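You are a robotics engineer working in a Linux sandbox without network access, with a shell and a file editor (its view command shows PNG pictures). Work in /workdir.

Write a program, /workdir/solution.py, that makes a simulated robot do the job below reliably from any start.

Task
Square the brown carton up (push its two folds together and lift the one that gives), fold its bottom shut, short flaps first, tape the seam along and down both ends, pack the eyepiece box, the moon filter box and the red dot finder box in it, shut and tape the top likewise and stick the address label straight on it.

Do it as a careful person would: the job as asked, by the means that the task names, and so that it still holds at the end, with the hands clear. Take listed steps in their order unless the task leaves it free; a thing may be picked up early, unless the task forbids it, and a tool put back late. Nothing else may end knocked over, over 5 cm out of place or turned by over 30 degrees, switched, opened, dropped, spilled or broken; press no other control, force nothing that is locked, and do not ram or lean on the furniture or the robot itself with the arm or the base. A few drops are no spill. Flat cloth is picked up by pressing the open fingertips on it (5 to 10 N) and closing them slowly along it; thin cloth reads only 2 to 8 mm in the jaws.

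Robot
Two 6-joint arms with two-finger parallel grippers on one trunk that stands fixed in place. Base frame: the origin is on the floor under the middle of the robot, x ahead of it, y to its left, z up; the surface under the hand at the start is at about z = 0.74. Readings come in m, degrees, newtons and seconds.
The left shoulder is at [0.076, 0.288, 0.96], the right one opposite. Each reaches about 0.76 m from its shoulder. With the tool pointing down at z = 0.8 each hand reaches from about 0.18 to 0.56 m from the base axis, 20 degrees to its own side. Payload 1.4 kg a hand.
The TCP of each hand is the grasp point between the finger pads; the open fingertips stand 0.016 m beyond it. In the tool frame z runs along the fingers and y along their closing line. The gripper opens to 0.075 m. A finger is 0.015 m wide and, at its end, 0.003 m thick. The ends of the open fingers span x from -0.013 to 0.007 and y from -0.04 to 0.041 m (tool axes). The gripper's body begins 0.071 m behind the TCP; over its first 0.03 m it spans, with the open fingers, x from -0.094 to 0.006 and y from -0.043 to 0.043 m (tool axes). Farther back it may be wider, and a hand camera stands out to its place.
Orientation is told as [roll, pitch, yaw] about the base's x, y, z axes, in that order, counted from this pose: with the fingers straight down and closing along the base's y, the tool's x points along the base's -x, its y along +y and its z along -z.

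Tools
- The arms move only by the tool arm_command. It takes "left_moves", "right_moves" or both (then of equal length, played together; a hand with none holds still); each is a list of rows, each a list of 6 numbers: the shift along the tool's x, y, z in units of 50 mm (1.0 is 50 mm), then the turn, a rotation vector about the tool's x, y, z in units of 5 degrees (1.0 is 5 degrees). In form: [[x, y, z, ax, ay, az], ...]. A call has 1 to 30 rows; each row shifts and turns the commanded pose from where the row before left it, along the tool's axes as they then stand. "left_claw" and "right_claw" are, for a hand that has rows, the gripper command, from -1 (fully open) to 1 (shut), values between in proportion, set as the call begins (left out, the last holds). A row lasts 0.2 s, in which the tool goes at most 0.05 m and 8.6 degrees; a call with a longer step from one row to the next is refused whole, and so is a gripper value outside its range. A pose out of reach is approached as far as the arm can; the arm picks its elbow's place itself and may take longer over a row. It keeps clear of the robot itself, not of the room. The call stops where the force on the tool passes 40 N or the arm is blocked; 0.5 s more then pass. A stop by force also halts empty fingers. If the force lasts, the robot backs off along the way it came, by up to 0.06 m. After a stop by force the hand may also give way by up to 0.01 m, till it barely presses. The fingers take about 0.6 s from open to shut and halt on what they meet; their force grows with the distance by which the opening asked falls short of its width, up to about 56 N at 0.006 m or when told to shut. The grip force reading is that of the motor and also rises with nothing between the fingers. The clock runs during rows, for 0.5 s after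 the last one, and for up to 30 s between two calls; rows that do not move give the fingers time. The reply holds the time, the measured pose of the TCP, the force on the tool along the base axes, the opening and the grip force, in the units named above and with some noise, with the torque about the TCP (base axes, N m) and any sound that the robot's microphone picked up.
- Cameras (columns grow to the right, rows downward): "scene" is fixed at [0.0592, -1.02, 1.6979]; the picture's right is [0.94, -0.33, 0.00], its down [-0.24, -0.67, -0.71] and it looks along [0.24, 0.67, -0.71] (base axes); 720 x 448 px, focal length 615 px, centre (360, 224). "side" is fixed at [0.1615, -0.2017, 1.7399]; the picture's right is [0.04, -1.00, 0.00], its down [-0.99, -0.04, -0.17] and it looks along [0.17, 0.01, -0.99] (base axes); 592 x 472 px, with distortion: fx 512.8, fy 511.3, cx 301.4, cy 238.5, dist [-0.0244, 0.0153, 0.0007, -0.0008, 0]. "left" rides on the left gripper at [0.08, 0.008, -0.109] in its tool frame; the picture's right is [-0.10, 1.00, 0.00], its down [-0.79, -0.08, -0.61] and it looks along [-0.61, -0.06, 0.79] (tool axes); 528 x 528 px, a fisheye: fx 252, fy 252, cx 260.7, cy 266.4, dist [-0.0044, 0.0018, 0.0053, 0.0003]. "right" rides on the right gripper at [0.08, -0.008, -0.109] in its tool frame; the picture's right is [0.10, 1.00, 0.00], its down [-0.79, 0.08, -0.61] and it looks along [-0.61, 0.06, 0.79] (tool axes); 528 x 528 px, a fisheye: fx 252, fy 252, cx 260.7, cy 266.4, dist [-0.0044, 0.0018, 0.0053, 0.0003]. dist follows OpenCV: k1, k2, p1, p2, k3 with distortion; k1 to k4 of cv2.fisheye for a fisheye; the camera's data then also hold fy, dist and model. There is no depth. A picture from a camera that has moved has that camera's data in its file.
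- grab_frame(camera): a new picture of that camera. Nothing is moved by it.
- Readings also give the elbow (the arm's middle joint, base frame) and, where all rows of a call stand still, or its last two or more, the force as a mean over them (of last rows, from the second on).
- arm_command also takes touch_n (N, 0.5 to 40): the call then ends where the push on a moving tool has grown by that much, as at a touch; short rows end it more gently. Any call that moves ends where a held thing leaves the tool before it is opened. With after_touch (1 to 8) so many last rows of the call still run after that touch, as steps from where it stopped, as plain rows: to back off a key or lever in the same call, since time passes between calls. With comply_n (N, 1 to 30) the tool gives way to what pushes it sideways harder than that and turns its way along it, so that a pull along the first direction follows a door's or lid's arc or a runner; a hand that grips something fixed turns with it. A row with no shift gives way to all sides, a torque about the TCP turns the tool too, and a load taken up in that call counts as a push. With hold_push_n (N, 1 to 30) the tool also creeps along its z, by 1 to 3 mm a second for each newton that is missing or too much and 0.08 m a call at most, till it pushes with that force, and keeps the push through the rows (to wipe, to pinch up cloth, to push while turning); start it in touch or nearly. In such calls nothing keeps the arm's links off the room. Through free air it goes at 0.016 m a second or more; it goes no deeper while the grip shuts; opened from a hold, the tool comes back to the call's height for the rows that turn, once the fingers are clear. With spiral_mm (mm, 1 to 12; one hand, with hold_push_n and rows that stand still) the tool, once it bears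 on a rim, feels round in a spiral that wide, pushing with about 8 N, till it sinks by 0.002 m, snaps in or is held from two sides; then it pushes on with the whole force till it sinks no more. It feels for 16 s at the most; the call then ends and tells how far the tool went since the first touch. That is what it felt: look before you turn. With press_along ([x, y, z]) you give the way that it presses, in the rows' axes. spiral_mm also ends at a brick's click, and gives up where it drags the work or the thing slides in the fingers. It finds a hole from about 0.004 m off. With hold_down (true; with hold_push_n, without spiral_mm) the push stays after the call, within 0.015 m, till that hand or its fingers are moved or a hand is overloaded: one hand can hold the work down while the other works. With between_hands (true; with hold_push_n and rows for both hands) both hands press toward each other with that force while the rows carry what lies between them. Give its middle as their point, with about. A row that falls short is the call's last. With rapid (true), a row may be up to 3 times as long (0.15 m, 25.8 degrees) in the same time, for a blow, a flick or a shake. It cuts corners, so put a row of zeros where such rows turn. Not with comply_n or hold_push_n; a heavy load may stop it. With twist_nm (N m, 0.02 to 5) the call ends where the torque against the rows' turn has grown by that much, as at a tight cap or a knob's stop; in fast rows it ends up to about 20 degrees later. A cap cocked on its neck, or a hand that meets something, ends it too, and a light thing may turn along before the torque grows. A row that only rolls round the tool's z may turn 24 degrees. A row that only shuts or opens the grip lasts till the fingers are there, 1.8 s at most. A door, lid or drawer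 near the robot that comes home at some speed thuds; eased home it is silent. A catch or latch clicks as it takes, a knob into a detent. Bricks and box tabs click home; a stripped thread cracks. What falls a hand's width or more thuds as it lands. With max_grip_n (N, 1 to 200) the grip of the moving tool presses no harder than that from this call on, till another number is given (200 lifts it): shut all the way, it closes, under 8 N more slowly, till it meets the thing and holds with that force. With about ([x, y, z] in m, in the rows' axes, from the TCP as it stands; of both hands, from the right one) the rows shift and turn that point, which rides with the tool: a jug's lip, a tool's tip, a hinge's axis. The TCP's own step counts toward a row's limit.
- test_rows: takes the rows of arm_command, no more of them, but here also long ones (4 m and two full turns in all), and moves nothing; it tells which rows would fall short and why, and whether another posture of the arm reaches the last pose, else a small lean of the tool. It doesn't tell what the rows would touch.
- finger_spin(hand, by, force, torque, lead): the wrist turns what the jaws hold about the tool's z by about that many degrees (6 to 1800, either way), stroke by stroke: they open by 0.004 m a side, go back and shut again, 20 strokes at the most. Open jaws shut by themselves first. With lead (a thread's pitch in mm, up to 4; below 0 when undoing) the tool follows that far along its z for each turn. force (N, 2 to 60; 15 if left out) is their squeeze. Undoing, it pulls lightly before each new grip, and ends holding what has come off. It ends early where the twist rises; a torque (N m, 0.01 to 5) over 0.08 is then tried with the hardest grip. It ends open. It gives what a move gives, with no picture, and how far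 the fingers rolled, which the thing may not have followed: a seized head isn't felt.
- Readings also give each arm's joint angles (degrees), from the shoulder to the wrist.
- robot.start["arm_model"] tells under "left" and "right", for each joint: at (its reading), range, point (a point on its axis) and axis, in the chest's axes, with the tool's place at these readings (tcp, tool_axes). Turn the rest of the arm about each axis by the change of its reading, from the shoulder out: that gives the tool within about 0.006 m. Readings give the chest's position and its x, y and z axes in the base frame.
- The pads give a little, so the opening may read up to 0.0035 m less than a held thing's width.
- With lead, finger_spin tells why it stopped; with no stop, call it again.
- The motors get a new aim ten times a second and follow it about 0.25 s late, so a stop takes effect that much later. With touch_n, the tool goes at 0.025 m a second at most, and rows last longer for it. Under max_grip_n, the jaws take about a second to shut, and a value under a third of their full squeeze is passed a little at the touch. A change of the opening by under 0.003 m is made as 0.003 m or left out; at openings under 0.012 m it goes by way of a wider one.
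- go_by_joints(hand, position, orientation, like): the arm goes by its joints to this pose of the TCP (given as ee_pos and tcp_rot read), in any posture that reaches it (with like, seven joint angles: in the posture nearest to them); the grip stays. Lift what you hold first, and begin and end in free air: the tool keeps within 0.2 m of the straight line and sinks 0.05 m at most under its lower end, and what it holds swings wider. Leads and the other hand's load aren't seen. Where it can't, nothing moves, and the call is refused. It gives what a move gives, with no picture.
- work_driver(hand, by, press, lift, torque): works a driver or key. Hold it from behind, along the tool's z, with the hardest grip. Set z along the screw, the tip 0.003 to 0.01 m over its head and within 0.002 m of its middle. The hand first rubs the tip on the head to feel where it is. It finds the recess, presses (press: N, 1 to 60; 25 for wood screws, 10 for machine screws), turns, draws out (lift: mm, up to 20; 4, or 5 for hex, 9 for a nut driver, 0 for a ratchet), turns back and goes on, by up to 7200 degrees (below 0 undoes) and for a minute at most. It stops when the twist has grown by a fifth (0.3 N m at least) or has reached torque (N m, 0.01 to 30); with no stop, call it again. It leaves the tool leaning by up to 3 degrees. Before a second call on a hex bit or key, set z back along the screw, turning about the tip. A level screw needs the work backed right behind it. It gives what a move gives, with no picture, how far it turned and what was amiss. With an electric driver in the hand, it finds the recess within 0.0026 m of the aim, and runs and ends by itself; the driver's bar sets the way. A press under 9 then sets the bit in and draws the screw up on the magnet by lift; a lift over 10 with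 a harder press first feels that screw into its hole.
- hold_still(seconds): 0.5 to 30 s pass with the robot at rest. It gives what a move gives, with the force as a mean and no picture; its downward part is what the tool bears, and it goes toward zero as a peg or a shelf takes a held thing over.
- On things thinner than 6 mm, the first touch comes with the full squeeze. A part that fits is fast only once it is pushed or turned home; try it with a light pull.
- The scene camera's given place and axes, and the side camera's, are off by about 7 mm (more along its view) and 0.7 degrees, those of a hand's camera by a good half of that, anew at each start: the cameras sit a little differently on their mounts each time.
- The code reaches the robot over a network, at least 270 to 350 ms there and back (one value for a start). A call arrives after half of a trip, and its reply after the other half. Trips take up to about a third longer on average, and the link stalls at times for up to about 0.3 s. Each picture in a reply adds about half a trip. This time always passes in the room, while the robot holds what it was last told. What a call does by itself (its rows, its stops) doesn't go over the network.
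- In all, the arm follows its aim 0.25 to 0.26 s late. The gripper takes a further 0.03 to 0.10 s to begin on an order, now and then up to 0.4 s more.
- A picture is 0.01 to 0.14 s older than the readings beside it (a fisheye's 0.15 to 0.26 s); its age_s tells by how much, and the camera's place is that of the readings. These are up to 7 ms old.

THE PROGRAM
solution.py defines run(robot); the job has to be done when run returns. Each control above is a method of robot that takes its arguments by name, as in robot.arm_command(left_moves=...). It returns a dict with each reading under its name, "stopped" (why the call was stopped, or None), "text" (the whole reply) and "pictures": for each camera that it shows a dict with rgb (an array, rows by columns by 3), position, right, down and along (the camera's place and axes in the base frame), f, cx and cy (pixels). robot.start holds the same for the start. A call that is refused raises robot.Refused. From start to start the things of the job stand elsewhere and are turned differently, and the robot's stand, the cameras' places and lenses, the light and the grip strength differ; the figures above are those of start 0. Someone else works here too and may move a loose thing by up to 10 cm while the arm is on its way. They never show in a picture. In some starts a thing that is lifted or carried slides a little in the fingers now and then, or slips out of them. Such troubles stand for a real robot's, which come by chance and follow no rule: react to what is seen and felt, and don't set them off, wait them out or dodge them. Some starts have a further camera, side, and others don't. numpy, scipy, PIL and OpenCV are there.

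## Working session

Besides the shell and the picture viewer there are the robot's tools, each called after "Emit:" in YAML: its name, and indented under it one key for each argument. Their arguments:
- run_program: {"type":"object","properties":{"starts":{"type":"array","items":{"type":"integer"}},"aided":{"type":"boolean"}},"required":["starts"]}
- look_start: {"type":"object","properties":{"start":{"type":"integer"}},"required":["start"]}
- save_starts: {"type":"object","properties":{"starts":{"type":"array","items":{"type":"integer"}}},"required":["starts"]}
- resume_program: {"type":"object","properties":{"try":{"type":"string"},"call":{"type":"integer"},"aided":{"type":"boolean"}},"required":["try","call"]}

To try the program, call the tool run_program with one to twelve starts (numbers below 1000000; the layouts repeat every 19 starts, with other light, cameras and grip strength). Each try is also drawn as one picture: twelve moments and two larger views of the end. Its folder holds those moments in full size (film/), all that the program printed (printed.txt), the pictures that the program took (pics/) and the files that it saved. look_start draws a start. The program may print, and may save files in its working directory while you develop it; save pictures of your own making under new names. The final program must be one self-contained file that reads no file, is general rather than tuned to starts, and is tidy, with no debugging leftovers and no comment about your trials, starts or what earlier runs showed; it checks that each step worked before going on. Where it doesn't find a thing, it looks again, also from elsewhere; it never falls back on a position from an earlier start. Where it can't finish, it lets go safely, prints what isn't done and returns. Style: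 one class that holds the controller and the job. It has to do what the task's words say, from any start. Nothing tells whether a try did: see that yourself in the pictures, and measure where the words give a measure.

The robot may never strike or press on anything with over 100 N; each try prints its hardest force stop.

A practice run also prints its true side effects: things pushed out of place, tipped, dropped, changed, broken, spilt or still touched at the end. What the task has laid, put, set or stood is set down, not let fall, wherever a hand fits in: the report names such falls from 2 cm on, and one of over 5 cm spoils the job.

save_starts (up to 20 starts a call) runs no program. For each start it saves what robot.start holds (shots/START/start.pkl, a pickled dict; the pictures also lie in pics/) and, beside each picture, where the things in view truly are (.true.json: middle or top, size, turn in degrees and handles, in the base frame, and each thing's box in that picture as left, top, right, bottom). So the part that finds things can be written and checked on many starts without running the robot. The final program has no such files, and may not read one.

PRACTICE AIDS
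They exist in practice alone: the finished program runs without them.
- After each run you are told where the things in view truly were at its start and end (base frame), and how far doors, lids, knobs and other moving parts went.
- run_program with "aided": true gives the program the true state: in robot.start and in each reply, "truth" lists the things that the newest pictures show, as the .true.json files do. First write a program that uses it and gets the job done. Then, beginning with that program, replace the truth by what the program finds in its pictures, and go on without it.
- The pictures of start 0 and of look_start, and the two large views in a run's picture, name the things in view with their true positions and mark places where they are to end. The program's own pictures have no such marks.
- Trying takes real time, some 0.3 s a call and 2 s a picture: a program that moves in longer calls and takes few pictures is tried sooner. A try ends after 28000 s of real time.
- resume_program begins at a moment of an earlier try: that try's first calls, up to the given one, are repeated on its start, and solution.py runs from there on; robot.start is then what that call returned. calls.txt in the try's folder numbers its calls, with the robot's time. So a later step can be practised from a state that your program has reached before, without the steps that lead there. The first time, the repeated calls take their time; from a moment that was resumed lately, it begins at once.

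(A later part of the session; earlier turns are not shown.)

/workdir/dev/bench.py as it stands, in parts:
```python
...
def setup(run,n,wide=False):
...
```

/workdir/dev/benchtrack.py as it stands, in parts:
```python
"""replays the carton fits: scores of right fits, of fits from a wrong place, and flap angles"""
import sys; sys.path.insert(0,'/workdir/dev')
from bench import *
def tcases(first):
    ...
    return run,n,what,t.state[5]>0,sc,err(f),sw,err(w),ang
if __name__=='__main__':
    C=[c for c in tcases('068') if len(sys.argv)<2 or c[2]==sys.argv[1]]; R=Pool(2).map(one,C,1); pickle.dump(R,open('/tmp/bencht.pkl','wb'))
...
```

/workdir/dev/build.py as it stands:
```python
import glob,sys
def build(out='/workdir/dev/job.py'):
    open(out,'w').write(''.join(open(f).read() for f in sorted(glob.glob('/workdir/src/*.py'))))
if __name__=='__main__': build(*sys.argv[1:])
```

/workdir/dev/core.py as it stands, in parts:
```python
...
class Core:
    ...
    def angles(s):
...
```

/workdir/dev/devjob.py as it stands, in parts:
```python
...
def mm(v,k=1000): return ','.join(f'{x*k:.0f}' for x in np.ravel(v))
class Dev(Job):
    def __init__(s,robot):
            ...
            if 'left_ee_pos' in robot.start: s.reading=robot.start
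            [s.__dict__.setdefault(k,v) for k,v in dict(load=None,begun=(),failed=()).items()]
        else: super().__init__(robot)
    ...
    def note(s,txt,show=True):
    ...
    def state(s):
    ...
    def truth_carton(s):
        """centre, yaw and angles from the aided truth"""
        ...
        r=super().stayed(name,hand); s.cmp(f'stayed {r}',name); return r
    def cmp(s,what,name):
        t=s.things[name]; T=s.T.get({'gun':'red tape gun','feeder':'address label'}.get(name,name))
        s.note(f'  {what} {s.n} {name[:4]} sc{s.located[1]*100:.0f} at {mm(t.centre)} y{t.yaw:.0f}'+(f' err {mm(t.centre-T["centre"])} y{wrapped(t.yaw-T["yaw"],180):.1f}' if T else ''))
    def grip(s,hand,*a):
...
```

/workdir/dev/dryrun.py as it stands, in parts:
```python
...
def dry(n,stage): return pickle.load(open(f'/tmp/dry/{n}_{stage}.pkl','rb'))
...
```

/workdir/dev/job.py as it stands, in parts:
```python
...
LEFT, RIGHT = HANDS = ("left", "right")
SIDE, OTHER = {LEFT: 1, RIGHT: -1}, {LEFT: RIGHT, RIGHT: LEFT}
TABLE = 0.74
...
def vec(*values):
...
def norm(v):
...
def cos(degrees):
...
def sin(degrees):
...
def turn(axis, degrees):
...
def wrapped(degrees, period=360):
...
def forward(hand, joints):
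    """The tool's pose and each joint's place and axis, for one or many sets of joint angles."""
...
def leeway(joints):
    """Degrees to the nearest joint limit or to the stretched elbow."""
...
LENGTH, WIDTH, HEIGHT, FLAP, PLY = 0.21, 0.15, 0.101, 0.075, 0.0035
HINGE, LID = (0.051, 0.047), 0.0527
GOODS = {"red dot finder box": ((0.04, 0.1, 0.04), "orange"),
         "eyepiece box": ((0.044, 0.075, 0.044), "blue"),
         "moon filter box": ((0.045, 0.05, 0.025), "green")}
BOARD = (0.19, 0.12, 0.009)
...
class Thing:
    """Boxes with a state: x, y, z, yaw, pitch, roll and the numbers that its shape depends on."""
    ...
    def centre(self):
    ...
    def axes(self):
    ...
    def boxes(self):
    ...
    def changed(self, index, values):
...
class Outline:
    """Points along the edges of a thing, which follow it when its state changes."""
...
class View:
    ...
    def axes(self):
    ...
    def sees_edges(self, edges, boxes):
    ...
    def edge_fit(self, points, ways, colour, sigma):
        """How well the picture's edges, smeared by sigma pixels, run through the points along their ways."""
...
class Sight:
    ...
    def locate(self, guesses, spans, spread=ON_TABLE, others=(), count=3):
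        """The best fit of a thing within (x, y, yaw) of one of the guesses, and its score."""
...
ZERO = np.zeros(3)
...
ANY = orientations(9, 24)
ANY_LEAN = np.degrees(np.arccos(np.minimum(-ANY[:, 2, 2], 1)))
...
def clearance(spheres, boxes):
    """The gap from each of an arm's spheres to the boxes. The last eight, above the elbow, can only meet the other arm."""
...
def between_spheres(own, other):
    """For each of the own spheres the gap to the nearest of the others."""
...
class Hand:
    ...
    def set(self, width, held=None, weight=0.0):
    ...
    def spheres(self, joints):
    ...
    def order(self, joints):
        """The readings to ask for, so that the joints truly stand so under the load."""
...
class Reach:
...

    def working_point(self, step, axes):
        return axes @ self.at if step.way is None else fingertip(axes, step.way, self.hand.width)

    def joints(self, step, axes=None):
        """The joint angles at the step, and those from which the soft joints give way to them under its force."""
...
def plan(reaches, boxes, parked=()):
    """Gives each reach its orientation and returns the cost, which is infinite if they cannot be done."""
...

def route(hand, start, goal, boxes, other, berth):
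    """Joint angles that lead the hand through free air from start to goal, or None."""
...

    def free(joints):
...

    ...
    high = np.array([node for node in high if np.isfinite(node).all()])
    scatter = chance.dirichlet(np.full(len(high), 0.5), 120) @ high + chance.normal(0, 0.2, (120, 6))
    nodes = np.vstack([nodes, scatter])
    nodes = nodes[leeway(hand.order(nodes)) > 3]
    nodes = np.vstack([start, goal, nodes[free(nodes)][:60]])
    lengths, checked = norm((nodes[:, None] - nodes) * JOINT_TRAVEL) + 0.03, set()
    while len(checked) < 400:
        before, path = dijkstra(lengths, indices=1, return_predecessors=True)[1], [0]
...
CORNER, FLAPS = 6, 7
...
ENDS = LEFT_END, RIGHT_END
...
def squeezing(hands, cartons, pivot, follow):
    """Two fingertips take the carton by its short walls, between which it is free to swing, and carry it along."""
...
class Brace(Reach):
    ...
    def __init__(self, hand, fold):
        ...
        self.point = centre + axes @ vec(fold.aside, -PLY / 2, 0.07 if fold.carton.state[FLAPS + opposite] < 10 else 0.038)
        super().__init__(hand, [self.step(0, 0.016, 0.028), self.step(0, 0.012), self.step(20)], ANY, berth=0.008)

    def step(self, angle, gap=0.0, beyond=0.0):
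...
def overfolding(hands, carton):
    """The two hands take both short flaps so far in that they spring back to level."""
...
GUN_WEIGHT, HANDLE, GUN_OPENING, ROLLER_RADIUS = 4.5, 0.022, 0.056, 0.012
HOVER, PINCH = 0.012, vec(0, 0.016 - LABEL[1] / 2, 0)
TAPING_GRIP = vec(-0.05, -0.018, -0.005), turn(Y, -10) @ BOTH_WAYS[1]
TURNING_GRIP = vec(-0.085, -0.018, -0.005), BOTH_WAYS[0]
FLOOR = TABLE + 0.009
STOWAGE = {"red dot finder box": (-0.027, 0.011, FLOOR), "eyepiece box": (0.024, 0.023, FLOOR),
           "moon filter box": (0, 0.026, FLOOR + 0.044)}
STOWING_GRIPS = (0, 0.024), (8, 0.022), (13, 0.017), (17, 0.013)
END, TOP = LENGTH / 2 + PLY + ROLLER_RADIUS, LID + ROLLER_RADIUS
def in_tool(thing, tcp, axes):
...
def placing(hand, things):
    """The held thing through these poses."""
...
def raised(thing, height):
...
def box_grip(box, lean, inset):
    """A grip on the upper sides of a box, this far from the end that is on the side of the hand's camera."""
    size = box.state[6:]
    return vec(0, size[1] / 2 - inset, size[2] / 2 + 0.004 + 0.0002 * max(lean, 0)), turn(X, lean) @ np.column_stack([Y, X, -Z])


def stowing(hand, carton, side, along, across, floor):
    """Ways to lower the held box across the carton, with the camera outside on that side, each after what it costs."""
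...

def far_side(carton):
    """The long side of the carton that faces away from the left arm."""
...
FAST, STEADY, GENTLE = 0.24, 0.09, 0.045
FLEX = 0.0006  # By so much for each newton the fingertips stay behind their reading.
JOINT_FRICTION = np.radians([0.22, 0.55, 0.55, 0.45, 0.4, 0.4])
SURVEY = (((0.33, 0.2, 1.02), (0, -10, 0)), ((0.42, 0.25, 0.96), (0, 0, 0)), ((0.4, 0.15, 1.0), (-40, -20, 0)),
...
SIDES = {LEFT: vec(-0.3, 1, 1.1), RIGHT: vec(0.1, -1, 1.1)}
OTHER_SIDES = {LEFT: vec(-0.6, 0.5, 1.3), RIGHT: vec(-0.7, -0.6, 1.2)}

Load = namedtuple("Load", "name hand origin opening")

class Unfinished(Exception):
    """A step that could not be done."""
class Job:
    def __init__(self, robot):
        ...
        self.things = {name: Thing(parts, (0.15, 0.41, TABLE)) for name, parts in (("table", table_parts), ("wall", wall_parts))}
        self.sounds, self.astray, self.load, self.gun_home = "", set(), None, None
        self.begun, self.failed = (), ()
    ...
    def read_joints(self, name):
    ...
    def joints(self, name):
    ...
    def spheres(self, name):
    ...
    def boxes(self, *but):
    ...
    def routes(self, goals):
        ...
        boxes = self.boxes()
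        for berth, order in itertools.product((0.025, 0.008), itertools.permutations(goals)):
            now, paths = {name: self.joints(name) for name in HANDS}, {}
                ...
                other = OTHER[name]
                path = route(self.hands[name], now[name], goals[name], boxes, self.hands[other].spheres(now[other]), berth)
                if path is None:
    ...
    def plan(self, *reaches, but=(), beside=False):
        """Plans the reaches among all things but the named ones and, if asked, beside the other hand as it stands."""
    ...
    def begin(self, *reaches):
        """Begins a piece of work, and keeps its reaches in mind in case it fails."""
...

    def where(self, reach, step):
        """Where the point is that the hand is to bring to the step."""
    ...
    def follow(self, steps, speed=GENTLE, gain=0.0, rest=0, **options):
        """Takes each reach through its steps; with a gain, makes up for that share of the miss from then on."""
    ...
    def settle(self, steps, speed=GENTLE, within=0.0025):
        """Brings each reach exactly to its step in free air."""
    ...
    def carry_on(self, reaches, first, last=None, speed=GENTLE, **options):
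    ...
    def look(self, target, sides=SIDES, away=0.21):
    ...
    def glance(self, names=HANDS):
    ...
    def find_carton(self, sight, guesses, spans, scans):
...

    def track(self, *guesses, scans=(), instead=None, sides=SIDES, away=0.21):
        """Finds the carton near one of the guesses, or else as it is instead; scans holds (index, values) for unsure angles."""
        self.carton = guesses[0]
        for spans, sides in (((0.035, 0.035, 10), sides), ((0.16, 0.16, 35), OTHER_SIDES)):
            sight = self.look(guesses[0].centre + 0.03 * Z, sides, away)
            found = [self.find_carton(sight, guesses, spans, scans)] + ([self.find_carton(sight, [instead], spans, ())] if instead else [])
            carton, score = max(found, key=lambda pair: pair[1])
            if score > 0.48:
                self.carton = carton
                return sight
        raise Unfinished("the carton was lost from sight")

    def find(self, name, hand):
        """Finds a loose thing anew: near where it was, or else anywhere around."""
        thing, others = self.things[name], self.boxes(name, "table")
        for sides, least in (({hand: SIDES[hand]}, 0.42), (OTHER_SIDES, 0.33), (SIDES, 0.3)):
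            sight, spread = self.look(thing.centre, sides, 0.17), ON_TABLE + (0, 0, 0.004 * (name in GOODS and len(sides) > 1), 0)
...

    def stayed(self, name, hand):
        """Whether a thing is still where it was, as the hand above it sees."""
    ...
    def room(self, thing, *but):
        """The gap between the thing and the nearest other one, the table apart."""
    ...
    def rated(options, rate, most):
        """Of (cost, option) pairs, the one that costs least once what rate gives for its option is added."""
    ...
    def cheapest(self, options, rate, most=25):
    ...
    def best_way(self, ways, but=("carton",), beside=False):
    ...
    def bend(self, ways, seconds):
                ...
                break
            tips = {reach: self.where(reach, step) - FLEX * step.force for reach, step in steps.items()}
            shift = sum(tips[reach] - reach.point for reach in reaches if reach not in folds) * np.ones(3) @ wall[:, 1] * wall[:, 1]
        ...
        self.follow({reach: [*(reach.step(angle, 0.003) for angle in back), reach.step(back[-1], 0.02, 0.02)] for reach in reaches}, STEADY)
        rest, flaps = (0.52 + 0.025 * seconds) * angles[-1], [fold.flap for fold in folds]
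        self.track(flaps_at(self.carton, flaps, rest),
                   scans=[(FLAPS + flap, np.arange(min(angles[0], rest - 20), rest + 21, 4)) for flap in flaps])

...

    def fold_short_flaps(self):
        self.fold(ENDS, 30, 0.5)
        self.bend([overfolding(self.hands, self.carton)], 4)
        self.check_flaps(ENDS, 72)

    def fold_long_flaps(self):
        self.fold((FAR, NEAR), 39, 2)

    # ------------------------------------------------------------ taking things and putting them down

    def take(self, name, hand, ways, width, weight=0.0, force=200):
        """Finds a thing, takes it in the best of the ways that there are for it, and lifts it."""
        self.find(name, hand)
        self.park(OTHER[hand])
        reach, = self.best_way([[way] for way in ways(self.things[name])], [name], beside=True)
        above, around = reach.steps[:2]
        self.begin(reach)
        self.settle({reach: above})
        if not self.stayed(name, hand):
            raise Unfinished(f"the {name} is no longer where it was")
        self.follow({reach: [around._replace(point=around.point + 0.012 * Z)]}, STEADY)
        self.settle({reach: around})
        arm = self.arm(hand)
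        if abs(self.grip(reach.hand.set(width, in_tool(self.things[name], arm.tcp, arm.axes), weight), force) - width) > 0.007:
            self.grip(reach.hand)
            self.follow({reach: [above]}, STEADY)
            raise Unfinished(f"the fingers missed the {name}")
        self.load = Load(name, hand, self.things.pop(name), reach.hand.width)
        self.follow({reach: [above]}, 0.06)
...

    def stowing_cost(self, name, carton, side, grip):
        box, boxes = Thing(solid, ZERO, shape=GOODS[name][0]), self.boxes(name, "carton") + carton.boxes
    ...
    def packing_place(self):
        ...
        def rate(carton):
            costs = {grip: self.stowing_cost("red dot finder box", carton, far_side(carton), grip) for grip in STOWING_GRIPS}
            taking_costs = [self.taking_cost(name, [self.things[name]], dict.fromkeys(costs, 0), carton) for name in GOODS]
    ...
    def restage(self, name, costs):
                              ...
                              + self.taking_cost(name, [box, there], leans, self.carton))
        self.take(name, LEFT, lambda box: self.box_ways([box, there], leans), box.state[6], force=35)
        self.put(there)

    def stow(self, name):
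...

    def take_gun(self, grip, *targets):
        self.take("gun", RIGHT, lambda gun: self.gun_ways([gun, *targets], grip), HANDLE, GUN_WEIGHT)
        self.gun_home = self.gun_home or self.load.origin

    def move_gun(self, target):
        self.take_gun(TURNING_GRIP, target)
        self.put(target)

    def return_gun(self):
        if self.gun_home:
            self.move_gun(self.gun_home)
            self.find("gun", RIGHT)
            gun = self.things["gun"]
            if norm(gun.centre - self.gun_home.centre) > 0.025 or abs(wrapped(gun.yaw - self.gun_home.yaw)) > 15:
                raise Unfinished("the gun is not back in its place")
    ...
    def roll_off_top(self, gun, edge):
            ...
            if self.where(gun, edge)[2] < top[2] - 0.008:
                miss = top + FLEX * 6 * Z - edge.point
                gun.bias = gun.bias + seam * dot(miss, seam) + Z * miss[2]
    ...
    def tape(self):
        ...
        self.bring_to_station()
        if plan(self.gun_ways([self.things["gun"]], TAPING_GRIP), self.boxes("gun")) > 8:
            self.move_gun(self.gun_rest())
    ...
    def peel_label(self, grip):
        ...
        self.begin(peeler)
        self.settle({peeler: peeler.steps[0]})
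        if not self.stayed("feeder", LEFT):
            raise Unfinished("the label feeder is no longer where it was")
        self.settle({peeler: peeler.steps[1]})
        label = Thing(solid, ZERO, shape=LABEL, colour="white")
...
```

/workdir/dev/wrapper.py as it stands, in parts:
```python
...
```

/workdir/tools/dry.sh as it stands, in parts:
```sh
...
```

View /workdir/v/m.png

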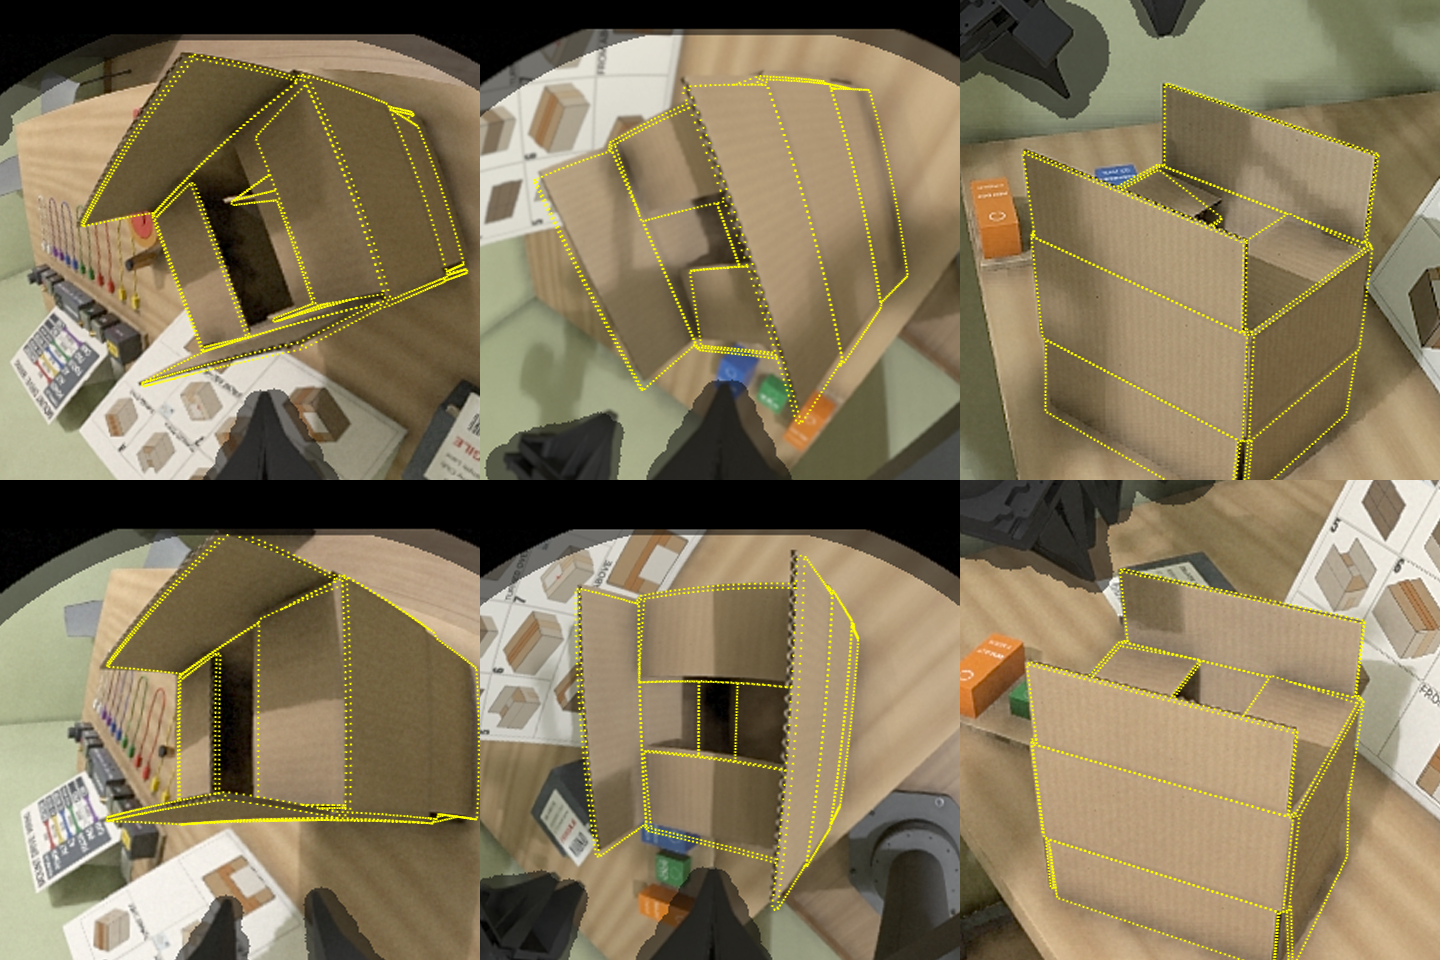

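```bash
cd /workdir; cat > /tmp/b.py <<'E'
import sys; sys.path.insert(0,'/workdir/dev')
from benchtrack import *
def scan(s,thing,index,values,others,c,sig):
    def agreement(guess):
        edges,total=outline.of(guess),0
        for view in s.views:
            seen=edges[view.sees_edges(edges,guess.boxes+list(others))&((outline.owner==index-3)|(c==0))]
            total+=(view.edge_fit(seen[:,0],seen[:,1],None,sig)-max(c,0)).sum()
        return total
    outline=Outline(thing,.012); return max((thing.changed(index,v) for v in values),key=agreement)
V=[(0,2,20),(0,2,5),(-1,2,5),(.1,2,5),(.1,2,20),(.1,1.5,5),(.2,2,5)]
def two(a):
    run,n,what,W,fl=a; j=setup(run,n); g=j.things['carton']; e='T' if g.centre[2]<.82 else 'B'; true=[fl.get(k+e,0) for k in('b','l','f','r')]
    if e=='T': true=[true[2],true[1],true[0],true[3]]
    before=job(run,n-4).carton; flaps=[k for k in range(4) if abs(g.state[7+k]-before.state[7+k])>.01]; s=j.glance(); others=j.boxes('carton','table')
    c0,_=j.find_carton(s,[g],(.035,.035,10),()); spread=np.r_[ON_TABLE,0,0,5,[3]*8]; out=[]
    for c,sig,up in V:
        t=c0
        for k in flaps: t=scan(s,t,7+k,np.arange(min(before.state[7+k],g.state[7+k]-20),g.state[7+k]+up+1,4),others,c,sig)
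        (t,),_=s.fit([t],[spread],others); out.append(max([t.state[7+k]-true[k] for k in flaps] or [0],key=abs))
    return run,n,flaps,out
if __name__=='__main__':
    R=Pool(2).map(two,[c for c in tcases('068') if c[2]=='bend'],1); E=np.array([r[3] for r in R])
    print(V); print((abs(E)>6).sum(0),np.median(abs(E),0).round(1),len(E))
    for r in R:
        if max(map(abs,r[3][1:4]))>6: print(r[0][1:],r[1],r[2],mm(r[3],1))
E
time python /tmp/b.py
```

```text
[(0, 2, 20), (0, 2, 5), (-1, 2, 5), (0.1, 2, 5), (0.1, 2, 20), (0.1, 1.5, 5), (0.2, 2, 5)]
[7 2 4 5 9 6 3] [0.9 0.8 0.9 0.9 0.9 0.9 0.9] 115
71_start1 81 [1] 1,1,-25,-25,-25,-19,1
72_start2 143 [1, 3] -1,-1,-3,10,10,-18,10
72_start2 174 [0] 6,6,6,6,6,6,6
73_start1 136 [1, 3] 49,6,6,6,49,-4,-4
73_start1 152 [1, 3] 5,5,53,53,53,53,53
real	4m30.380s
user	8m52.916s
sys	0m0.805s
```

```bash
cd /workdir; python - <<'E'
import sys; sys.path.insert(0,'tools')
from ed import *
# strokes
sub('e','''FLOOR = TABLE + 0.009
STOWAGE = {"red dot finder box": (-0.027, 0.011, FLOOR), "eyepiece box": (0.024, 0.023, FLOOR),
           "moon filter box": (0, 0.026, FLOOR + 0.044)}
''','''# Along and across the carton and above the table. The short flaps swing in past the stack and over the flat box.
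STOWAGE = {"eyepiece box": (0, 0.023, 0.012), "moon filter box": (0.053, 0.036, 0.02), "red dot finder box": (0, 0.015, 0.051)}
''')
swap('e','def stowing','''
def stowing(hand, carton, along, across, bottom):
    """Ways to lower the held box across the carton, with the camera outside on the far side, each after what it costs."""
    side = np.sign(carton.axes[:, 1] @ (carton.centre - vec(0.06, 0.3, 0)))
    size, yaw = hand.held.state[6:], carton.yaw + 90 - 90 * side * np.sign(hand.held.axes[0, 1])
    for tilt in (0, -4, 4, -9, 9, -15, 15, -21, 21):
        z = TABLE + bottom + size[2] / 2 * cos(tilt) + size[0] / 2 * abs(sin(tilt))
        poses = [hand.held.changed(slice(6), (*(carton.centre + carton.axes @ vec(along, side * across * share, 0))[:2], height,
                                              yaw, tilt + more * np.sign(tilt), 0))
                 for share, height, more in ((0.3, 0.975, 15), (1, 0.87, 6), (1, z + HOVER, 0))]
        yield (tilt / 10) ** 2, placing(hand, poses)
''')
swap('e','def far_side','')
sub('e','''self.step(20)], ANY, berth=0.008)''','''self.step(20)], ANY,
                         (np.maximum(ANY_LEAN - 62, 0) / 8) ** 2, berth=0.008)''')
sub('b','''GOODS = {"red dot finder box": ((0.04, 0.1, 0.04), "orange"),
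         "eyepiece box": ((0.044, 0.075, 0.044), "blue"),
         "moon filter box": ((0.045, 0.05, 0.025), "green")}''','''GOODS = {"eyepiece box": ((0.044, 0.075, 0.044), "blue"),
         "moon filter box": ((0.045, 0.05, 0.025), "green"),
         "red dot finder box": ((0.04, 0.1, 0.04), "orange")}''')
sub('d','''    def working_point(self, step, axes):''','''    def move_with(self, thing, moved):
        """Shifts and turns the steps along with a thing."""
        twist = moved.axes @ thing.axes.T
        self.steps = [step._replace(point=moved.centre + twist @ (step.point - thing.centre), twist=twist @ step.twist)
                      for step in self.steps]

    def working_point(self, step, axes):''')
# control
sub('f','''FLEX = 0.0006  # By so much for each newton the fingertips stay behind their reading.
''','''FLEX = vec(0.18, 0.07, 0.05, 0.07, 0.25, 0.2)  # By this share of its lag a loaded joint stays behind its reading.
''')
swap('f','def where','''
    def where(self, reach, step, flex=0):
        """Where the point is that the hand is to bring to the step."""
        name = reach.hand.name
        arm = forward(name, self.joints(name) - flex * (self.aim[name] - self.read_joints(name)))
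        return arm.tcp + reach.working_point(step, arm.axes)
''')
sub('f','''self.sounds, self.astray, self.load, self.gun_home = "", set(), None, None''','''self.sounds, self.astray, self.load, self.gun_home, self.packed = "", set(), None, None, []''')
swap('f','def track','''
    def track(self, *guesses, scans=(), instead=None, sides=SIDES, away=0.21):
        """Finds the carton near one of the guesses, or else as it is instead; scans holds (index, values) for unsure angles."""
        self.carton = guesses[0]
        for sides, least in ((sides, 0.46), (OTHER_SIDES, 0.38)):
            sight, fits = self.look(self.carton.centre + 0.03 * Z, sides, away), []
            for spans in ((0.035, 0.035, 10), (0.14, 0.14, 35)):
                fits += [self.find_carton(sight, guesses, spans, scans)] + [self.find_carton(sight, [each], spans, ()) for each in [instead] if each]
                carton, score = max(fits, key=lambda pair: pair[1])
                if score > 0.5:
                    break
            if score > least:
                self.carton = carton
                return sight
        raise Unfinished("the carton was lost from sight")
''')
sub('f',"(OTHER_SIDES, 0.33), (SIDES, 0.3)):","(OTHER_SIDES, 0.33), (ABOVE, 0.3)):")
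sub('f',"""OTHER_SIDES = {LEFT: vec(-0.6, 0.5, 1.3), RIGHT: vec(-0.7, -0.6, 1.2)}
""","""OTHER_SIDES = {LEFT: vec(-0.6, 0.5, 1.3), RIGHT: vec(-0.7, -0.6, 1.2)}
ABOVE = {LEFT: Z, RIGHT: SIDES[RIGHT]}
""")
swap('f','def stayed','''
    def aim_at(self, name, reach):
        """Looks at a thing from the first step of the reach, and fits the reach to where its hand sees the thing."""
        self.settle({reach: reach.steps[0]})
        thing, sight, others = self.things[name], self.glance([reach.hand.name]), self.boxes(name, "table")
        found, score = sight.locate([thing], (0.014, 0.014, 6), others=others, count=2)
        if score < 0.45:
            found, score = max((found, score), sight.locate([thing], (0.11, 0.11, 20), others=others), key=lambda pair: pair[1])
        if score < 0.3 or norm(found.centre - thing.centre) > 0.025 or abs(found.yaw - thing.yaw) > 12:
            raise Unfinished(f"the {name} is no longer where it was")
        reach.move_with(thing, found)
        return found
''')
# job
sub('g',"tips = {reach: self.where(reach, step) - FLEX * step.force for reach, step in steps.items()}","tips = {reach: self.where(reach, step, FLEX) for reach, step in steps.items()}")
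sub('g',"""rest, flaps = (0.52 + 0.025 * seconds) * angles[-1], [fold.flap for fold in folds]""","""rest, flaps = np.interp(seconds, (0, 4, 10), (0.52, 0.6, 0.63)) * angles[-1], [fold.flap for fold in folds]""")
sub('g',"np.arange(min(angles[0], rest - 20), rest + 21, 4)","np.arange(rest + 5, min(angles[0], rest - 20) - 4, -4)")
swap('g','def fold_short_flaps','''
    def fold_short_flaps(self):
        """The long flaps only get over the short ones if those rest level."""
        self.fold(ENDS, 30, 0.5)
        for _ in range(2):
            self.bend([overfolding(self.hands, self.carton)], 9)
            if min(self.carton.state[FLAPS + flap] for flap in ENDS) > 86:
                return
        self.check_flaps(ENDS, 80)
''')
swap('g','def take','''
    def take(self, name, hand, ways, width, weight=0.0, force=200):
        """Takes a thing in the best of the given ways and lifts it."""
        self.park(OTHER[hand])
        reach, = self.best_way([[way] for way in ways], [name], beside=True)
        self.begin(reach)
        thing = self.aim_at(name, reach)
        above, around = reach.steps[:2]
        self.follow({reach: [above, around._replace(point=around.point + 0.012 * Z)]}, STEADY)
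        self.settle({reach: around})
        arm = self.arm(hand)
        if abs(self.grip(reach.hand.set(width, in_tool(thing, arm.tcp, arm.axes), weight), force) - width) > 0.007:
            self.grip(reach.hand)
            self.follow({reach: [above]}, STEADY)
            raise Unfinished(f"the fingers missed the {name}")
        self.load = Load(name, hand, self.things.pop(name), reach.hand.width)
        self.follow({reach: [above]}, 0.06)
''')
swap('g','def stowing_cost','''
    def stowage(self, name):
        """The place for a box: beside the first one that was packed, or on top of it."""
        (along, across, bottom), offset = STOWAGE[name], self.packed[0][0] if self.packed else 0
        return np.clip(0.7 * offset, -0.006, 0.006) - np.copysign(along, offset), across, bottom

    def stowing_costs(self, name, carton):
        """What it costs to stow the box with each of the grips."""
        box, boxes, costs = Thing(solid, ZERO, shape=GOODS[name][0]), self.boxes(name, "carton") + carton.boxes, {}
        for grip in STOWING_GRIPS:
            holding = self.hands[LEFT].set(box.state[6] + 0.006, in_tool(box, *box_grip(box, *grip)))
            costs[grip] = self.rated(stowing(holding, carton, *self.stowage(name)), lambda reach: plan([reach], boxes), 9)[0]
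        return costs
''')
sub('g','''costs = {grip: self.stowing_cost("red dot finder box", carton, far_side(carton), grip) for grip in STOWING_GRIPS}''','''costs = self.stowing_costs("eyepiece box", carton)''')
sub('g','''        self.take(name, LEFT, lambda box: self.box_ways([box, there], leans), box.state[6], force=35)
        self.put(there)
''','''        self.take(name, LEFT, self.box_ways([box, there], leans), box.state[6], force=35)
        self.put(there)
        self.find(name, LEFT)
''')
swap('g','def stow','''
    def lower_in(self, name):
        width, costs = GOODS[name][0][0], self.stowing_costs(name, self.carton)
        if self.taking_cost(name, [self.things[name]], costs, self.carton) > min(costs.values()) + 7:
            self.restage(name, costs)
        self.take(name, LEFT, self.box_ways([self.things[name]], costs), width, force=35)
        reach = self.cheapest(stowing(self.hands[LEFT], self.carton, *self.stowage(name)), lambda reach: self.plan(reach, beside=True))
        self.begin(reach)
        self.aim_at("carton", reach)
        self.settle({reach: reach.steps[1]}, STEADY)
        self.carry_on([reach], 2, speed=0.06)
        if self.where(reach, reach.steps[2])[2] > reach.steps[2].point[2] + 0.025:
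            self.follow({reach: reach.steps[1::-1]}, STEADY)
            raise Unfinished(f"the {name} caught on its way into the carton")
        self.set_down(reach, width + 0.006)

    def stow(self, name):
        def place():
            return (self.things[name].centre - self.carton.centre) @ self.carton.axes

        self.find(name, LEFT)
        if (abs(place()) > vec(LENGTH, WIDTH, HEIGHT) / 2).any():
            self.lower_in(name)
            sight = self.track(self.carton, sides={LEFT: Z})
            box, score = sight.locate([raised(self.things[name], -0.008)], (0.035, 0.035, 30), (0.01, 0.01, 0.004, 5), self.carton.boxes)
            if score < 0.25:
                raise Unfinished(f"the {name} does not show in the carton")
            self.things[name] = box
        self.packed.append(place())
        del self.things[name]
''')
swap('g','def take_gun','''
    def take_gun(self, grip, *targets):
        self.take("gun", RIGHT, self.gun_ways([self.things["gun"], *targets], grip), HANDLE, GUN_WEIGHT)
        self.gun_home = self.gun_home or self.load.origin
''')
sub('g','''        self.take_gun(TURNING_GRIP, target)
        self.put(target)
''','''        self.take_gun(TURNING_GRIP, target)
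        self.put(target)
        self.find("gun", RIGHT)
''')
sub('g','''            self.move_gun(self.gun_home)
            self.find("gun", RIGHT)
''','''            self.find("gun", RIGHT)
            self.move_gun(self.gun_home)
''')
sub('g','''        if plan(self.gun_ways([self.things["gun"]], TAPING_GRIP)''','''        self.find("gun", RIGHT)
        if plan(self.gun_ways([self.things["gun"]], TAPING_GRIP)''')
sub('g',"miss = top + FLEX * 6 * Z - edge.point","miss = top + 0.0036 * Z - edge.point")
sub('g','''        self.settle({peeler: peeler.steps[0]})
        if not self.stayed("feeder", LEFT):
            raise Unfinished("the label feeder is no longer where it was")
''','''        self.aim_at("feeder", peeler)
''')
swap('dev/devjob.py','def stayed','''
    def aim_at(s,name,reach):
        if s.fake: s.settle({reach:reach.steps[0]}); return s.things[name]
        r=None
        try: r=super().aim_at(name,reach); return r
        finally: s.cmp(f'stayed {r is not None}',name,f' aim {mm((s.located[0].centre-s.things[name].centre)[:2])} y{s.located[0].yaw-s.things[name].yaw:.0f}')
    def stow(s,name):
        if s.fake:
            s.find(name,LEFT); s.lower_in(name); s.track(s.carton,sides={LEFT:Z}); s.packed.append(ZERO); del s.things[name]; return
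        try: super().stow(name)
        finally:
            c,yaw,W=s.truth_carton(); A=turn(Z,s.carton.yaw+wrapped(yaw-s.carton.yaw,180)); t=s.T[name]
            s.note(f"  stowed {s.n} {name[:3]} sc{s.located[1]*100:.0f} seen {mm(s.packed[-1][:2]) if s.packed else ''} true {mm(((vec(*t['centre'])-c)@A)[:2])} z{(t['centre'][2]-TABLE)*1000:.0f} y{wrapped(t['yaw']-yaw,90):.0f} t{t.get('tilt',0)}")
''')
sub('dev/devjob.py',"def cmp(s,what,name):","def cmp(s,what,name,more=''):")
sub('dev/devjob.py',"""y{wrapped(t.yaw-T["yaw"],180):.1f}' if T else ''))""","""y{wrapped(t.yaw-T["yaw"],180):.1f}' if T else '')+more)""")
sub('dev/devjob.py',"dict(load=None,begun=(),failed=())","dict(load=None,begun=(),failed=(),packed=[])")
E
python dev/build.py; cat > /tmp/a.py <<'E'
import sys,glob; sys.path.insert(0,'/workdir/dev')
from replay import *
import job as J
J.STOWING_GRIPS=(8,.022),(13,.017),(17,.013),(21,.011),(25,.009)
for L in (0,2,7):
    run=f'072_start{L}'; m=re.findall(r'== (\d+) 7 ',open(f'/workdir/runs/{run}/trace.txt').read())
    j=job(run,int(m[0])); c=j.carton; print(L,mm(c.centre[:2]),round(c.yaw))
    for name,places in (('eyepiece box',[(0,.023,.012),(0,.018,.012)]),('moon filter box',[(.053,a,f) for f in (.02,.023) for a in (.028,.036,.044)])):
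        for p in places:
            STOWAGE[name]=p; o=''
            for off in (1e-6,-1e-6)[:1+(p[0]>0)]: j.packed=[vec(off,0,0)]; o+=str(np.round(list(j.stowing_costs(name,c).values()),0))
            print('  ',name[:3],p,o)
E
python /tmp/a.py 2>&1
```

```text
0 346,-189 105
   eye (0, 0.023, 0.012) [ 2.  1.  1.  2. 11.]
   eye (0, 0.018, 0.012) [ 3.  3.  3.  7. 24.]
   moo (0.053, 0.028, 0.02) [23. 13. 10. 19. inf][17. 16. 18. 20. inf]
   moo (0.053, 0.036, 0.02) [29. 16.  8.  6. 26.][23. 16. 18. 20. 22.]
   moo (0.053, 0.044, 0.02) [31. 19. 14.  8. 12.][26. 16. 18. 20. 21.]
   moo (0.053, 0.028, 0.023) [16. 11. 10. 19. inf][17. 16. 18. 20. inf]
   moo (0.053, 0.036, 0.023) [20. 11.  6.  6. 19.][16. 16. 18. 20. 22.]
   moo (0.053, 0.044, 0.023) [24. 12.  9.  5.  9.][18. 16. 18. 20. 21.]
2 367,-108 115
   eye (0, 0.023, 0.012) [1. 0. 0. 1. 9.]
   eye (0, 0.018, 0.012) [ 2.  2.  2.  6. 22.]
   moo (0.053, 0.028, 0.02) [15.  6.  5. 15. inf][17. 17. 11. 18. inf]
   moo (0.053, 0.036, 0.02) [19.  7.  2.  2. 11.][22. 17. 11.  9. 23.]
   moo (0.053, 0.044, 0.02) [19. 10.  6.  1.  4.][21. 17. 15.  9.  8.]
   moo (0.053, 0.028, 0.023) [ 8.  6.  5. 15. inf][17. 17. 11. 18. inf]
   moo (0.053, 0.036, 0.023) [12.  3.  1.  2.  9.][17. 17. 11. 10. 17.]
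   moo (0.053, 0.044, 0.023) [13.  5.  2.  1.  2.][17. 17. 11.  9.  8.]
7 485,-50 125
   eye (0, 0.023, 0.012) [3. 2. 1. 2. 9.]
   eye (0, 0.018, 0.012) [ 4.  3.  3.  6. 21.]
   moo (0.053, 0.028, 0.02) [21. 10.  8. 16. 32.][21. 20. 26. 26. 30.]
   moo (0.053, 0.036, 0.02) [30. 14.  6.  4. 16.][25. 20. 25. 25. 28.]
   moo (0.053, 0.044, 0.02) [31. 20. 11.  6.  7.][27. 20. 24. 25. 27.]
   moo (0.053, 0.028, 0.023) [15. 10.  8. 16. 32.][21. 20. 26. 26. 30.]
   moo (0.053, 0.036, 0.023) [21. 10.  5.  5. 11.][20. 20. 25. 25. 28.]
   moo (0.053, 0.044, 0.023) [24. 14.  8.  5.  5.][20. 20. 24. 25. 27.]
```

```bash
cd /workdir; python - <<'E'
import sys; sys.path.insert(0,'tools')
from ed import *
sub('e','''(0, 0.023, 0.012), "moon filter box": (0.053, 0.036, 0.02)''','''(0.003, 0.023, 0.012), "moon filter box": (-0.054, 0.04, 0.021)''')
sub('e',"STOWING_GRIPS = (0, 0.024), (8, 0.022), (13, 0.017), (17, 0.013)","STOWING_GRIPS = (0, 0.024), (8, 0.022), (13, 0.017), (17, 0.013), (21, 0.011)")
sub('g',"return np.clip(0.7 * offset, -0.006, 0.006) - np.copysign(along, offset), across, bottom","return along + np.clip(0.7 * offset, -0.005, 0.006), across, bottom")
E
python dev/build.py; cat dev/dryrun.py; time tools/dry.sh 0,7 1,17 18 420
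```

```text
"""python dev/dryrun.py LAYOUTS[:AFTER_STAGE] [LAST] - kinematic dry run"""
import sys; sys.path.insert(0,'/workdir/dev')
from fake import *; from devjob import *
def dry(n,stage): return pickle.load(open(f'/tmp/dry/{n}_{stage}.pkl','rb'))
if __name__=='__main__':
  for a in sys.argv[1].split(','):
    n,*st=map(int,a.split(':'))
    print('LAYOUT',n); j=dry(n,st[0]) if st else Dev(Fake(n)); j.t0=time.process_time(); ok=j.go(None,int(sys.argv[2]) if len(sys.argv)>2 else 99); print('->',ok,j.stage,round(j.reading['time']),j.n,round(time.process_time()-j.t0),flush=True)

 0 push_f l5.5 r2.8 bend r4.8 l0.0 swing to 490,-180,818 y-70 take l4.3 Trying to pack the moon filter box: there is no place where the hands can get at the work. CRASH 9: KeyError('dry') at let_go:169 < do:2223 < go:161 -> False 8 448 277 60 
 7 push_f l5.3 r6.6 stand_ l5.5 r0.2 bend r4.8 l0.0 bend l7.0 r4.4 swing to 535,-160,818 y-80 swing l1.3 r4.2 stand_ l4.4 r0.4 take l4.0 lower_ l4.2 take l11.0 Trying to pack the moon filter box: there is no place where the hands can get at the work. CRASH 9: KeyError('dry') at let_go:169 < do:2223 < go:161 -> False 8 493 304 76 
 1 push_f l17.7 r6.9 bend r6.3 l0.1 bend l5.2 r0.3 swing to 490,-200,818 y-80 take l11.0 lower_ l7.9 Trying to pack the moon filter box: there is no place where the hands can get at the work. CRASH 9: KeyError('dry') at let_go:169 < do:2223 < go:161 -> False 8 472 281 70 
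 17 push_f l4.0 r2.0 swing to 490,-120,818 y-80 take l5.0 bend r4.9 l0.1 Trying to tape the top: no free way was found for the hands. CRASH 14: KeyError('dry') at let_go:169 < do:2223 < go:161 -> False 13 751 475 56 
real	2m18.292s
user	4m20.463s
sys	0m3.140s
```

```bash
cd /workdir; cat > /tmp/a.py <<'E'
import sys,traceback; sys.path.insert(0,'/workdir/dev')
from dryrun import *
for L in (0,7,1):
    j=dry(L,8); n='moon filter box'; c=j.stowing_costs(n,j.carton); print(L,mm(j.carton.centre),j.carton.yaw,np.round(list(c.values())),'box',mm(j.things[n].centre),round(j.things[n].yaw),[round(j.taking_cost(n,[j.things[n]],{g:0},j.carton),1) for g in c])
    try: j.stow(n)
    except Unfinished as e: print([f.name for f in traceback.extract_tb(e.__traceback__)])
j=dry(17,13)
try: j.tape()
except Unfinished as e: print([f'{f.name}:{f.line[:50]}' for f in traceback.extract_tb(e.__traceback__)][1:5])
E
python /tmp/a.py 2>&1 | sed 's/np.float64//g'
```

```text
0 320,-210,793 105.0 [inf inf inf inf inf] box 352,61,761 -128 [(0.0), (0.0), (0.5), (2.7), inf]
['<module>', 'stow', 'lower_in', 'take', 'best_way', 'cheapest']
7 500,-70,793 125.0 [inf inf inf inf 10.] box 449,228,761 -101 [(0.0), (0.0), (2.1), inf, inf]
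  294 take l11.0/t21a-90c90
['<module>', 'stow', 'lower_in', 'cheapest']
1 440,-150,793 155.0 [inf inf inf inf inf] box 451,83,761 121 [(0.0), (0.2), (1.6), (3.6), (3.5)]
['<module>', 'stow', 'lower_in', 'take', 'best_way', 'cheapest']
['tape:self.put(self.load.origin)', 'put:self.begin(reach)', 'begin:super().begin(*reaches)', 'begin:self.approach(reaches)']
```

```bash
cd /workdir; python - <<'E'
import sys; sys.path.insert(0,'tools')
from ed import *
sub('e','''{"eyepiece box": (0.003, 0.023, 0.012), "moon filter box": (-0.054, 0.04, 0.021), "red dot finder box": (0, 0.015, 0.051)}''','''{"eyepiece box": (0.005, 0.023, 0.012, [0]), "moon filter box": (-0.051, 0.041, 0.023, [0, 6, 12, 18]),
           "red dot finder box": (0, 0.015, 0.051, [0])}''')
sub('e',"# Along and across the carton and above the table. The short flaps swing in past the stack and over the flat box.","# Along, across, above the table, and how far a box may dip. The short flaps swing in past the stack and over the flat box.")
sub('e',", (17, 0.013), (21, 0.011)",", (17, 0.013)")
swap('e','def stowing','''
def stowing(hand, carton, along, across, bottom, dips):
    """Ways to lower the held box across the carton, with the camera outside on the far side, each after what it costs."""
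    size, end, side = hand.held.state[6:], np.sign(hand.held.axes[0, 1]), np.sign(carton.axes[:, 1] @ (carton.centre - vec(0.06, 0.3, 0)))
    for tilt, dip in itertools.product((0, -4, 4, -9, 9, -15, 15, -21, 21), dips):
        z = TABLE + bottom + size[2] / 2 * cos(tilt) + size[0] / 2 * abs(sin(tilt))
        poses = [hand.held.changed(slice(6), (*(carton.centre + carton.axes @ vec(along, side * across * share, 0))[:2], height,
                                              carton.yaw + 90 - 90 * side * end, tilt + more * np.sign(tilt), end * dip))
                 for share, height, more in ((0.3, 0.975, 15), (1, 0.87, 6), (1, z + HOVER, 0))]
        yield (tilt / 10) ** 2 + (dip / 18) ** 2, placing(hand, poses)
''')
sub('g',"(along, across, bottom), offset =","(along, *rest), offset =")
sub('g',"return along + np.clip(0.7 * offset, -0.005, 0.006), across, bottom","return along + np.clip(0.7 * offset, -0.005, 0.006), *rest")
sub('g',"lambda reach: plan([reach], boxes), 9)[0]","lambda reach: plan([reach], boxes), 30)[0]")
sub('g',"self.plan(reach, beside=True))","self.plan(reach, beside=True), 30)")
sub('g',"box_grip(box, *grip)))","box_grip(box, *grip)))")
sub('e',"vec(0, size[1] / 2 - inset,","vec(0, size[1] / 2 - min(inset, size[1] / 4),")
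sub('g','''            costs = self.stowing_costs("eyepiece box", carton)
            taking_costs = [self.taking_cost(name, [self.things[name]], dict.fromkeys(costs, 0), carton) for name in GOODS]
            return 2 * min(costs.values()) + np''','''            cost = min(self.stowing_costs("moon filter box", carton, STOWING_GRIPS[1:2]).values())
            taking_costs = [self.taking_cost(name, [self.things[name]], dict.fromkeys(STOWING_GRIPS, 0), carton) for name in GOODS]
            return 2 * cost + np''')
sub('g',"def stowing_costs(self, name, carton):","def stowing_costs(self, name, carton, grips=STOWING_GRIPS):")
sub('g',"        for grip in STOWING_GRIPS:\n","        for grip in grips:\n")
E
python dev/build.py;  time tools/dry.sh 0:5,7:5 1:5,17:5 11 420; cat > /tmp/a.py <<'E'
import sys,traceback; sys.path.insert(0,'/workdir/dev')
from dryrun import *
import job as J
j=dry(17,13); rt=J.route
def spy(hand,start,goal,boxes,other,berth):
    r=rt(hand,start,goal,boxes,other,berth)
    if r is None:
        for q in(start,goal): S=hand.spheres(q); print(hand.name,berth,mm(forward(hand.name,q).tcp),'clear',mm(clearance(S,boxes).min()),'other',mm(between_spheres(S,other).min()),'leeway',leeway(hand.order(q)).round())
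    return r
J.route=spy
try: j.tape()
except Unfinished as e: print(e, mm(j.carton.centre),j.carton.yaw,{h:mm(j.arm(h).tcp) for h in HANDS})
E
python /tmp/a.py
```

```text
 0 swing to 490,-180,818 y-70 take l6.4 take l4.3 swing to 420,-150,793 y120 -> True 11 544 342 54 
 7 swing to 535,-160,818 y-80 swing l1.3 r4.2 stand_ l4.4 r0.4 Trying to pack the eyepiece box: there is no place where the hands can get at the work. CRASH 8: KeyError('dry') at let_go:169 < do:2223 < go:161 -> False 7 402 246 63 
 1 swing to 490,-200,818 y-80 take l11.1 lower_ l7.9 take l15.8 lower_ l9.9 take l6.9 lower_ l5.1 swing to 480,-180,793 y120 swing l2.0 r6.1 -> True 11 565 343 56 
 17 swing to 490,-120,818 y-80 swing to 420,-120,793 y123 -> True 11 541 343 51 
right 0.025 261,81,974 clear 34 other 36 leeway 21.0
right 0.025 371,-541,821 clear 53 other 328 leeway 31.0
right 0.008 261,81,974 clear 34 other 36 leeway 21.0
right 0.008 371,-541,821 clear 53 other 328 leeway 31.0
no free way was found for the hands 360,-150,793 115.0 {'left': '429,-40,933', 'right': '261,81,974'}
real	1m58.376s
user	3m42.483s
sys	0m2.512s
```

```bash
cd /workdir; python - <<'E'
import sys; sys.path.insert(0,'tools')
from ed import *
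sub('d',"def route(hand, start, goal, boxes, other, berth):","def route(hand, start, goal, boxes, other, berth, detour):")
sub('d',"chance.normal(0, 0.2, (120, 6))","chance.normal(0, detour, (240, 6))")
sub('d',"np.full(len(high), 0.5), 120)","np.full(len(high), 0.5), 240)")
sub('d',"nodes[free(nodes)][:60]]","nodes[free(nodes)][:int(300 * detour)]]")
sub('d',"while len(checked) < 400:","while len(checked) < 2000 * detour:")
sub('f',"for berth, order in itertools.product((0.025, 0.008), itertools.permutations(goals)):","for care, order in itertools.product(((0.025, 0.2), (0.008, 0.22), (0.008, 0.4)), itertools.permutations(goals)):")
sub('f',"spheres(now[other]), berth)","spheres(now[other]), *care)")
E
python dev/build.py; sed -i 's/other,berth/other,berth,d/g' /tmp/a.py; time python /tmp/a.py;  cat > /tmp/b.py <<'E'
import sys,traceback; sys.path.insert(0,'/workdir/dev')
from dryrun import *
for L in (7,1):
    j=dry(L,7); print(L,mm(j.carton.centre),j.carton.yaw,round(j.room(j.carton,'carton'),3))
    for n in GOODS:
        c=j.stowing_costs(n,j.carton); print('  ',np.round(list(c.values())),'box',mm(j.things[n].centre),round(j.things[n].yaw),np.round([j.taking_cost(n,[j.things[n]],{g:0},j.carton) for g in c]))
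    try: j.stow('eyepiece box')
    except Unfinished as e: print([f.name for f in traceback.extract_tb(e.__traceback__)])
E
python /tmp/b.py
```

```text
right 0.025 261,81,974 clear 34 other 36 leeway 21.0
right 0.025 371,-541,821 clear 53 other 328 leeway 31.0
right 0.008 261,81,974 clear 34 other 36 leeway 21.0
right 0.008 371,-541,821 clear 53 other 328 leeway 31.0
7 500,-50,793 115.0 0.046
   [inf inf inf 10.] box 462,297,771 -101 [ 0.  0.  3. inf]
   [7. 6. 6. 8.] box 449,228,761 -101 [ 0.  0.  2. inf]
   [inf inf inf inf] box 436,159,769 -101 [0. 0. 1. 4.]
['<module>', 'stow', 'lower_in', 'restage', 'cheapest']
1 440,-150,793 155.0 0.036
   [inf 13.  5.  5.] box 487,23,771 121 [5. 5. 6. 5.]
   [inf 15. 24. 11.] box 451,83,761 121 [0. 0. 1. 4.]
   [inf  8.  7.  7.] box 415,143,769 121 [0. 0. 0. 0.]
  255 take l11.1/t17a-90c90
  265 lower_ l7.9/t17a91c-90
real	0m4.532s
user	0m4.511s
sys	0m0.179s
```

```bash
cd /workdir; python - <<'E'
import sys; sys.path.insert(0,'tools')
from ed import *
sub('g','''            cost = min(self.stowing_costs("moon filter box", carton, STOWING_GRIPS[1:2]).values())
            taking_costs = [self.taking_cost(name, [self.things[name]], dict.fromkeys(STOWING_GRIPS, 0), carton) for name in GOODS]
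            return 2 * cost + np.minimum(taking_costs, 6).sum() + plan(squeezing(self.hands, [carton], ZERO, 1), self.boxes("carton"))
''','''            total = plan(squeezing(self.hands, [carton], ZERO, 1), self.boxes("carton"))
            for name in GOODS:
                if total < np.inf:
                    costs = self.stowing_costs(name, carton)
                    total += min(self.taking_cost(name, [self.things[name]], costs, carton), min(costs.values()) + 9)
            return total
''')
sub('g',"def stowing_costs(self, name, carton, grips=STOWING_GRIPS):","def stowing_costs(self, name, carton):")
sub('g',"        for grip in grips:\n","        for grip in STOWING_GRIPS:\n")
E
python dev/build.py;  time tools/dry.sh 0:5,7:5,2,6,10 1:5,17:5,11,15,8 11 420
```

```text
 0 swing to 490,-180,818 y-70 take l8.4 lower_ l4.1 swing to 420,-150,793 y120 -> True 11 547 342 73 
 7 swing to 535,-160,818 y-80 swing l1.3 r4.2 stand_ l4.4 r0.4 take l7.3 -> True 11 520 323 74 
 2 stand_ l4.2 r0.5 swing to 490,-120,818 y-80 -> True 11 513 327 83 
 6 push_f l5.5 r3.4 swing to 490,-180,818 y-80 swing to 420,-150,793 y120 -> True 11 533 342 119 
 10 push_f l6.4 r3.4 bend r4.1 l0.0 swing to 490,-180,818 y-70 take l4.3 swing to 480,-110,793 y126 -> True 11 540 339 101 
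 1 swing to 490,-200,818 y-80 take l11.1 lower_ l7.9 take l15.8 lower_ l9.9 take l6.9 lower_ l5.1 swing to 480,-180,793 y120 swing l2.0 r6.1 -> True 11 564 344 68 
 17 swing to 490,-120,818 y-80 swing to 420,-120,793 y123 -> True 11 535 340 66 
 11 bend r4.8 l0.0 bend l0.1 r10.7 swing to 490,-120,818 y-70 stand_ l4.1 r0.5 swing to 460,-90,793 y129 swing l3.6 r4.1 -> True 11 557 340 89 
 15 push_f l5.3 r2.2 swing to 475,-200,818 y-90 take l7.1 lower_ l4.1 swing to 380,-140,793 y120 -> True 11 566 362 97 
 8 push_f l5.0 r2.2 swing to 490,-120,818 y-80 -> True 11 513 326 95 
real	7m33.314s
user	14m21.924s
sys	0m4.626s
```

```bash
cd /workdir; cp dev/wrapper.py solution.py; cp -r src /tmp/src_074
```

```text
(no output)
```

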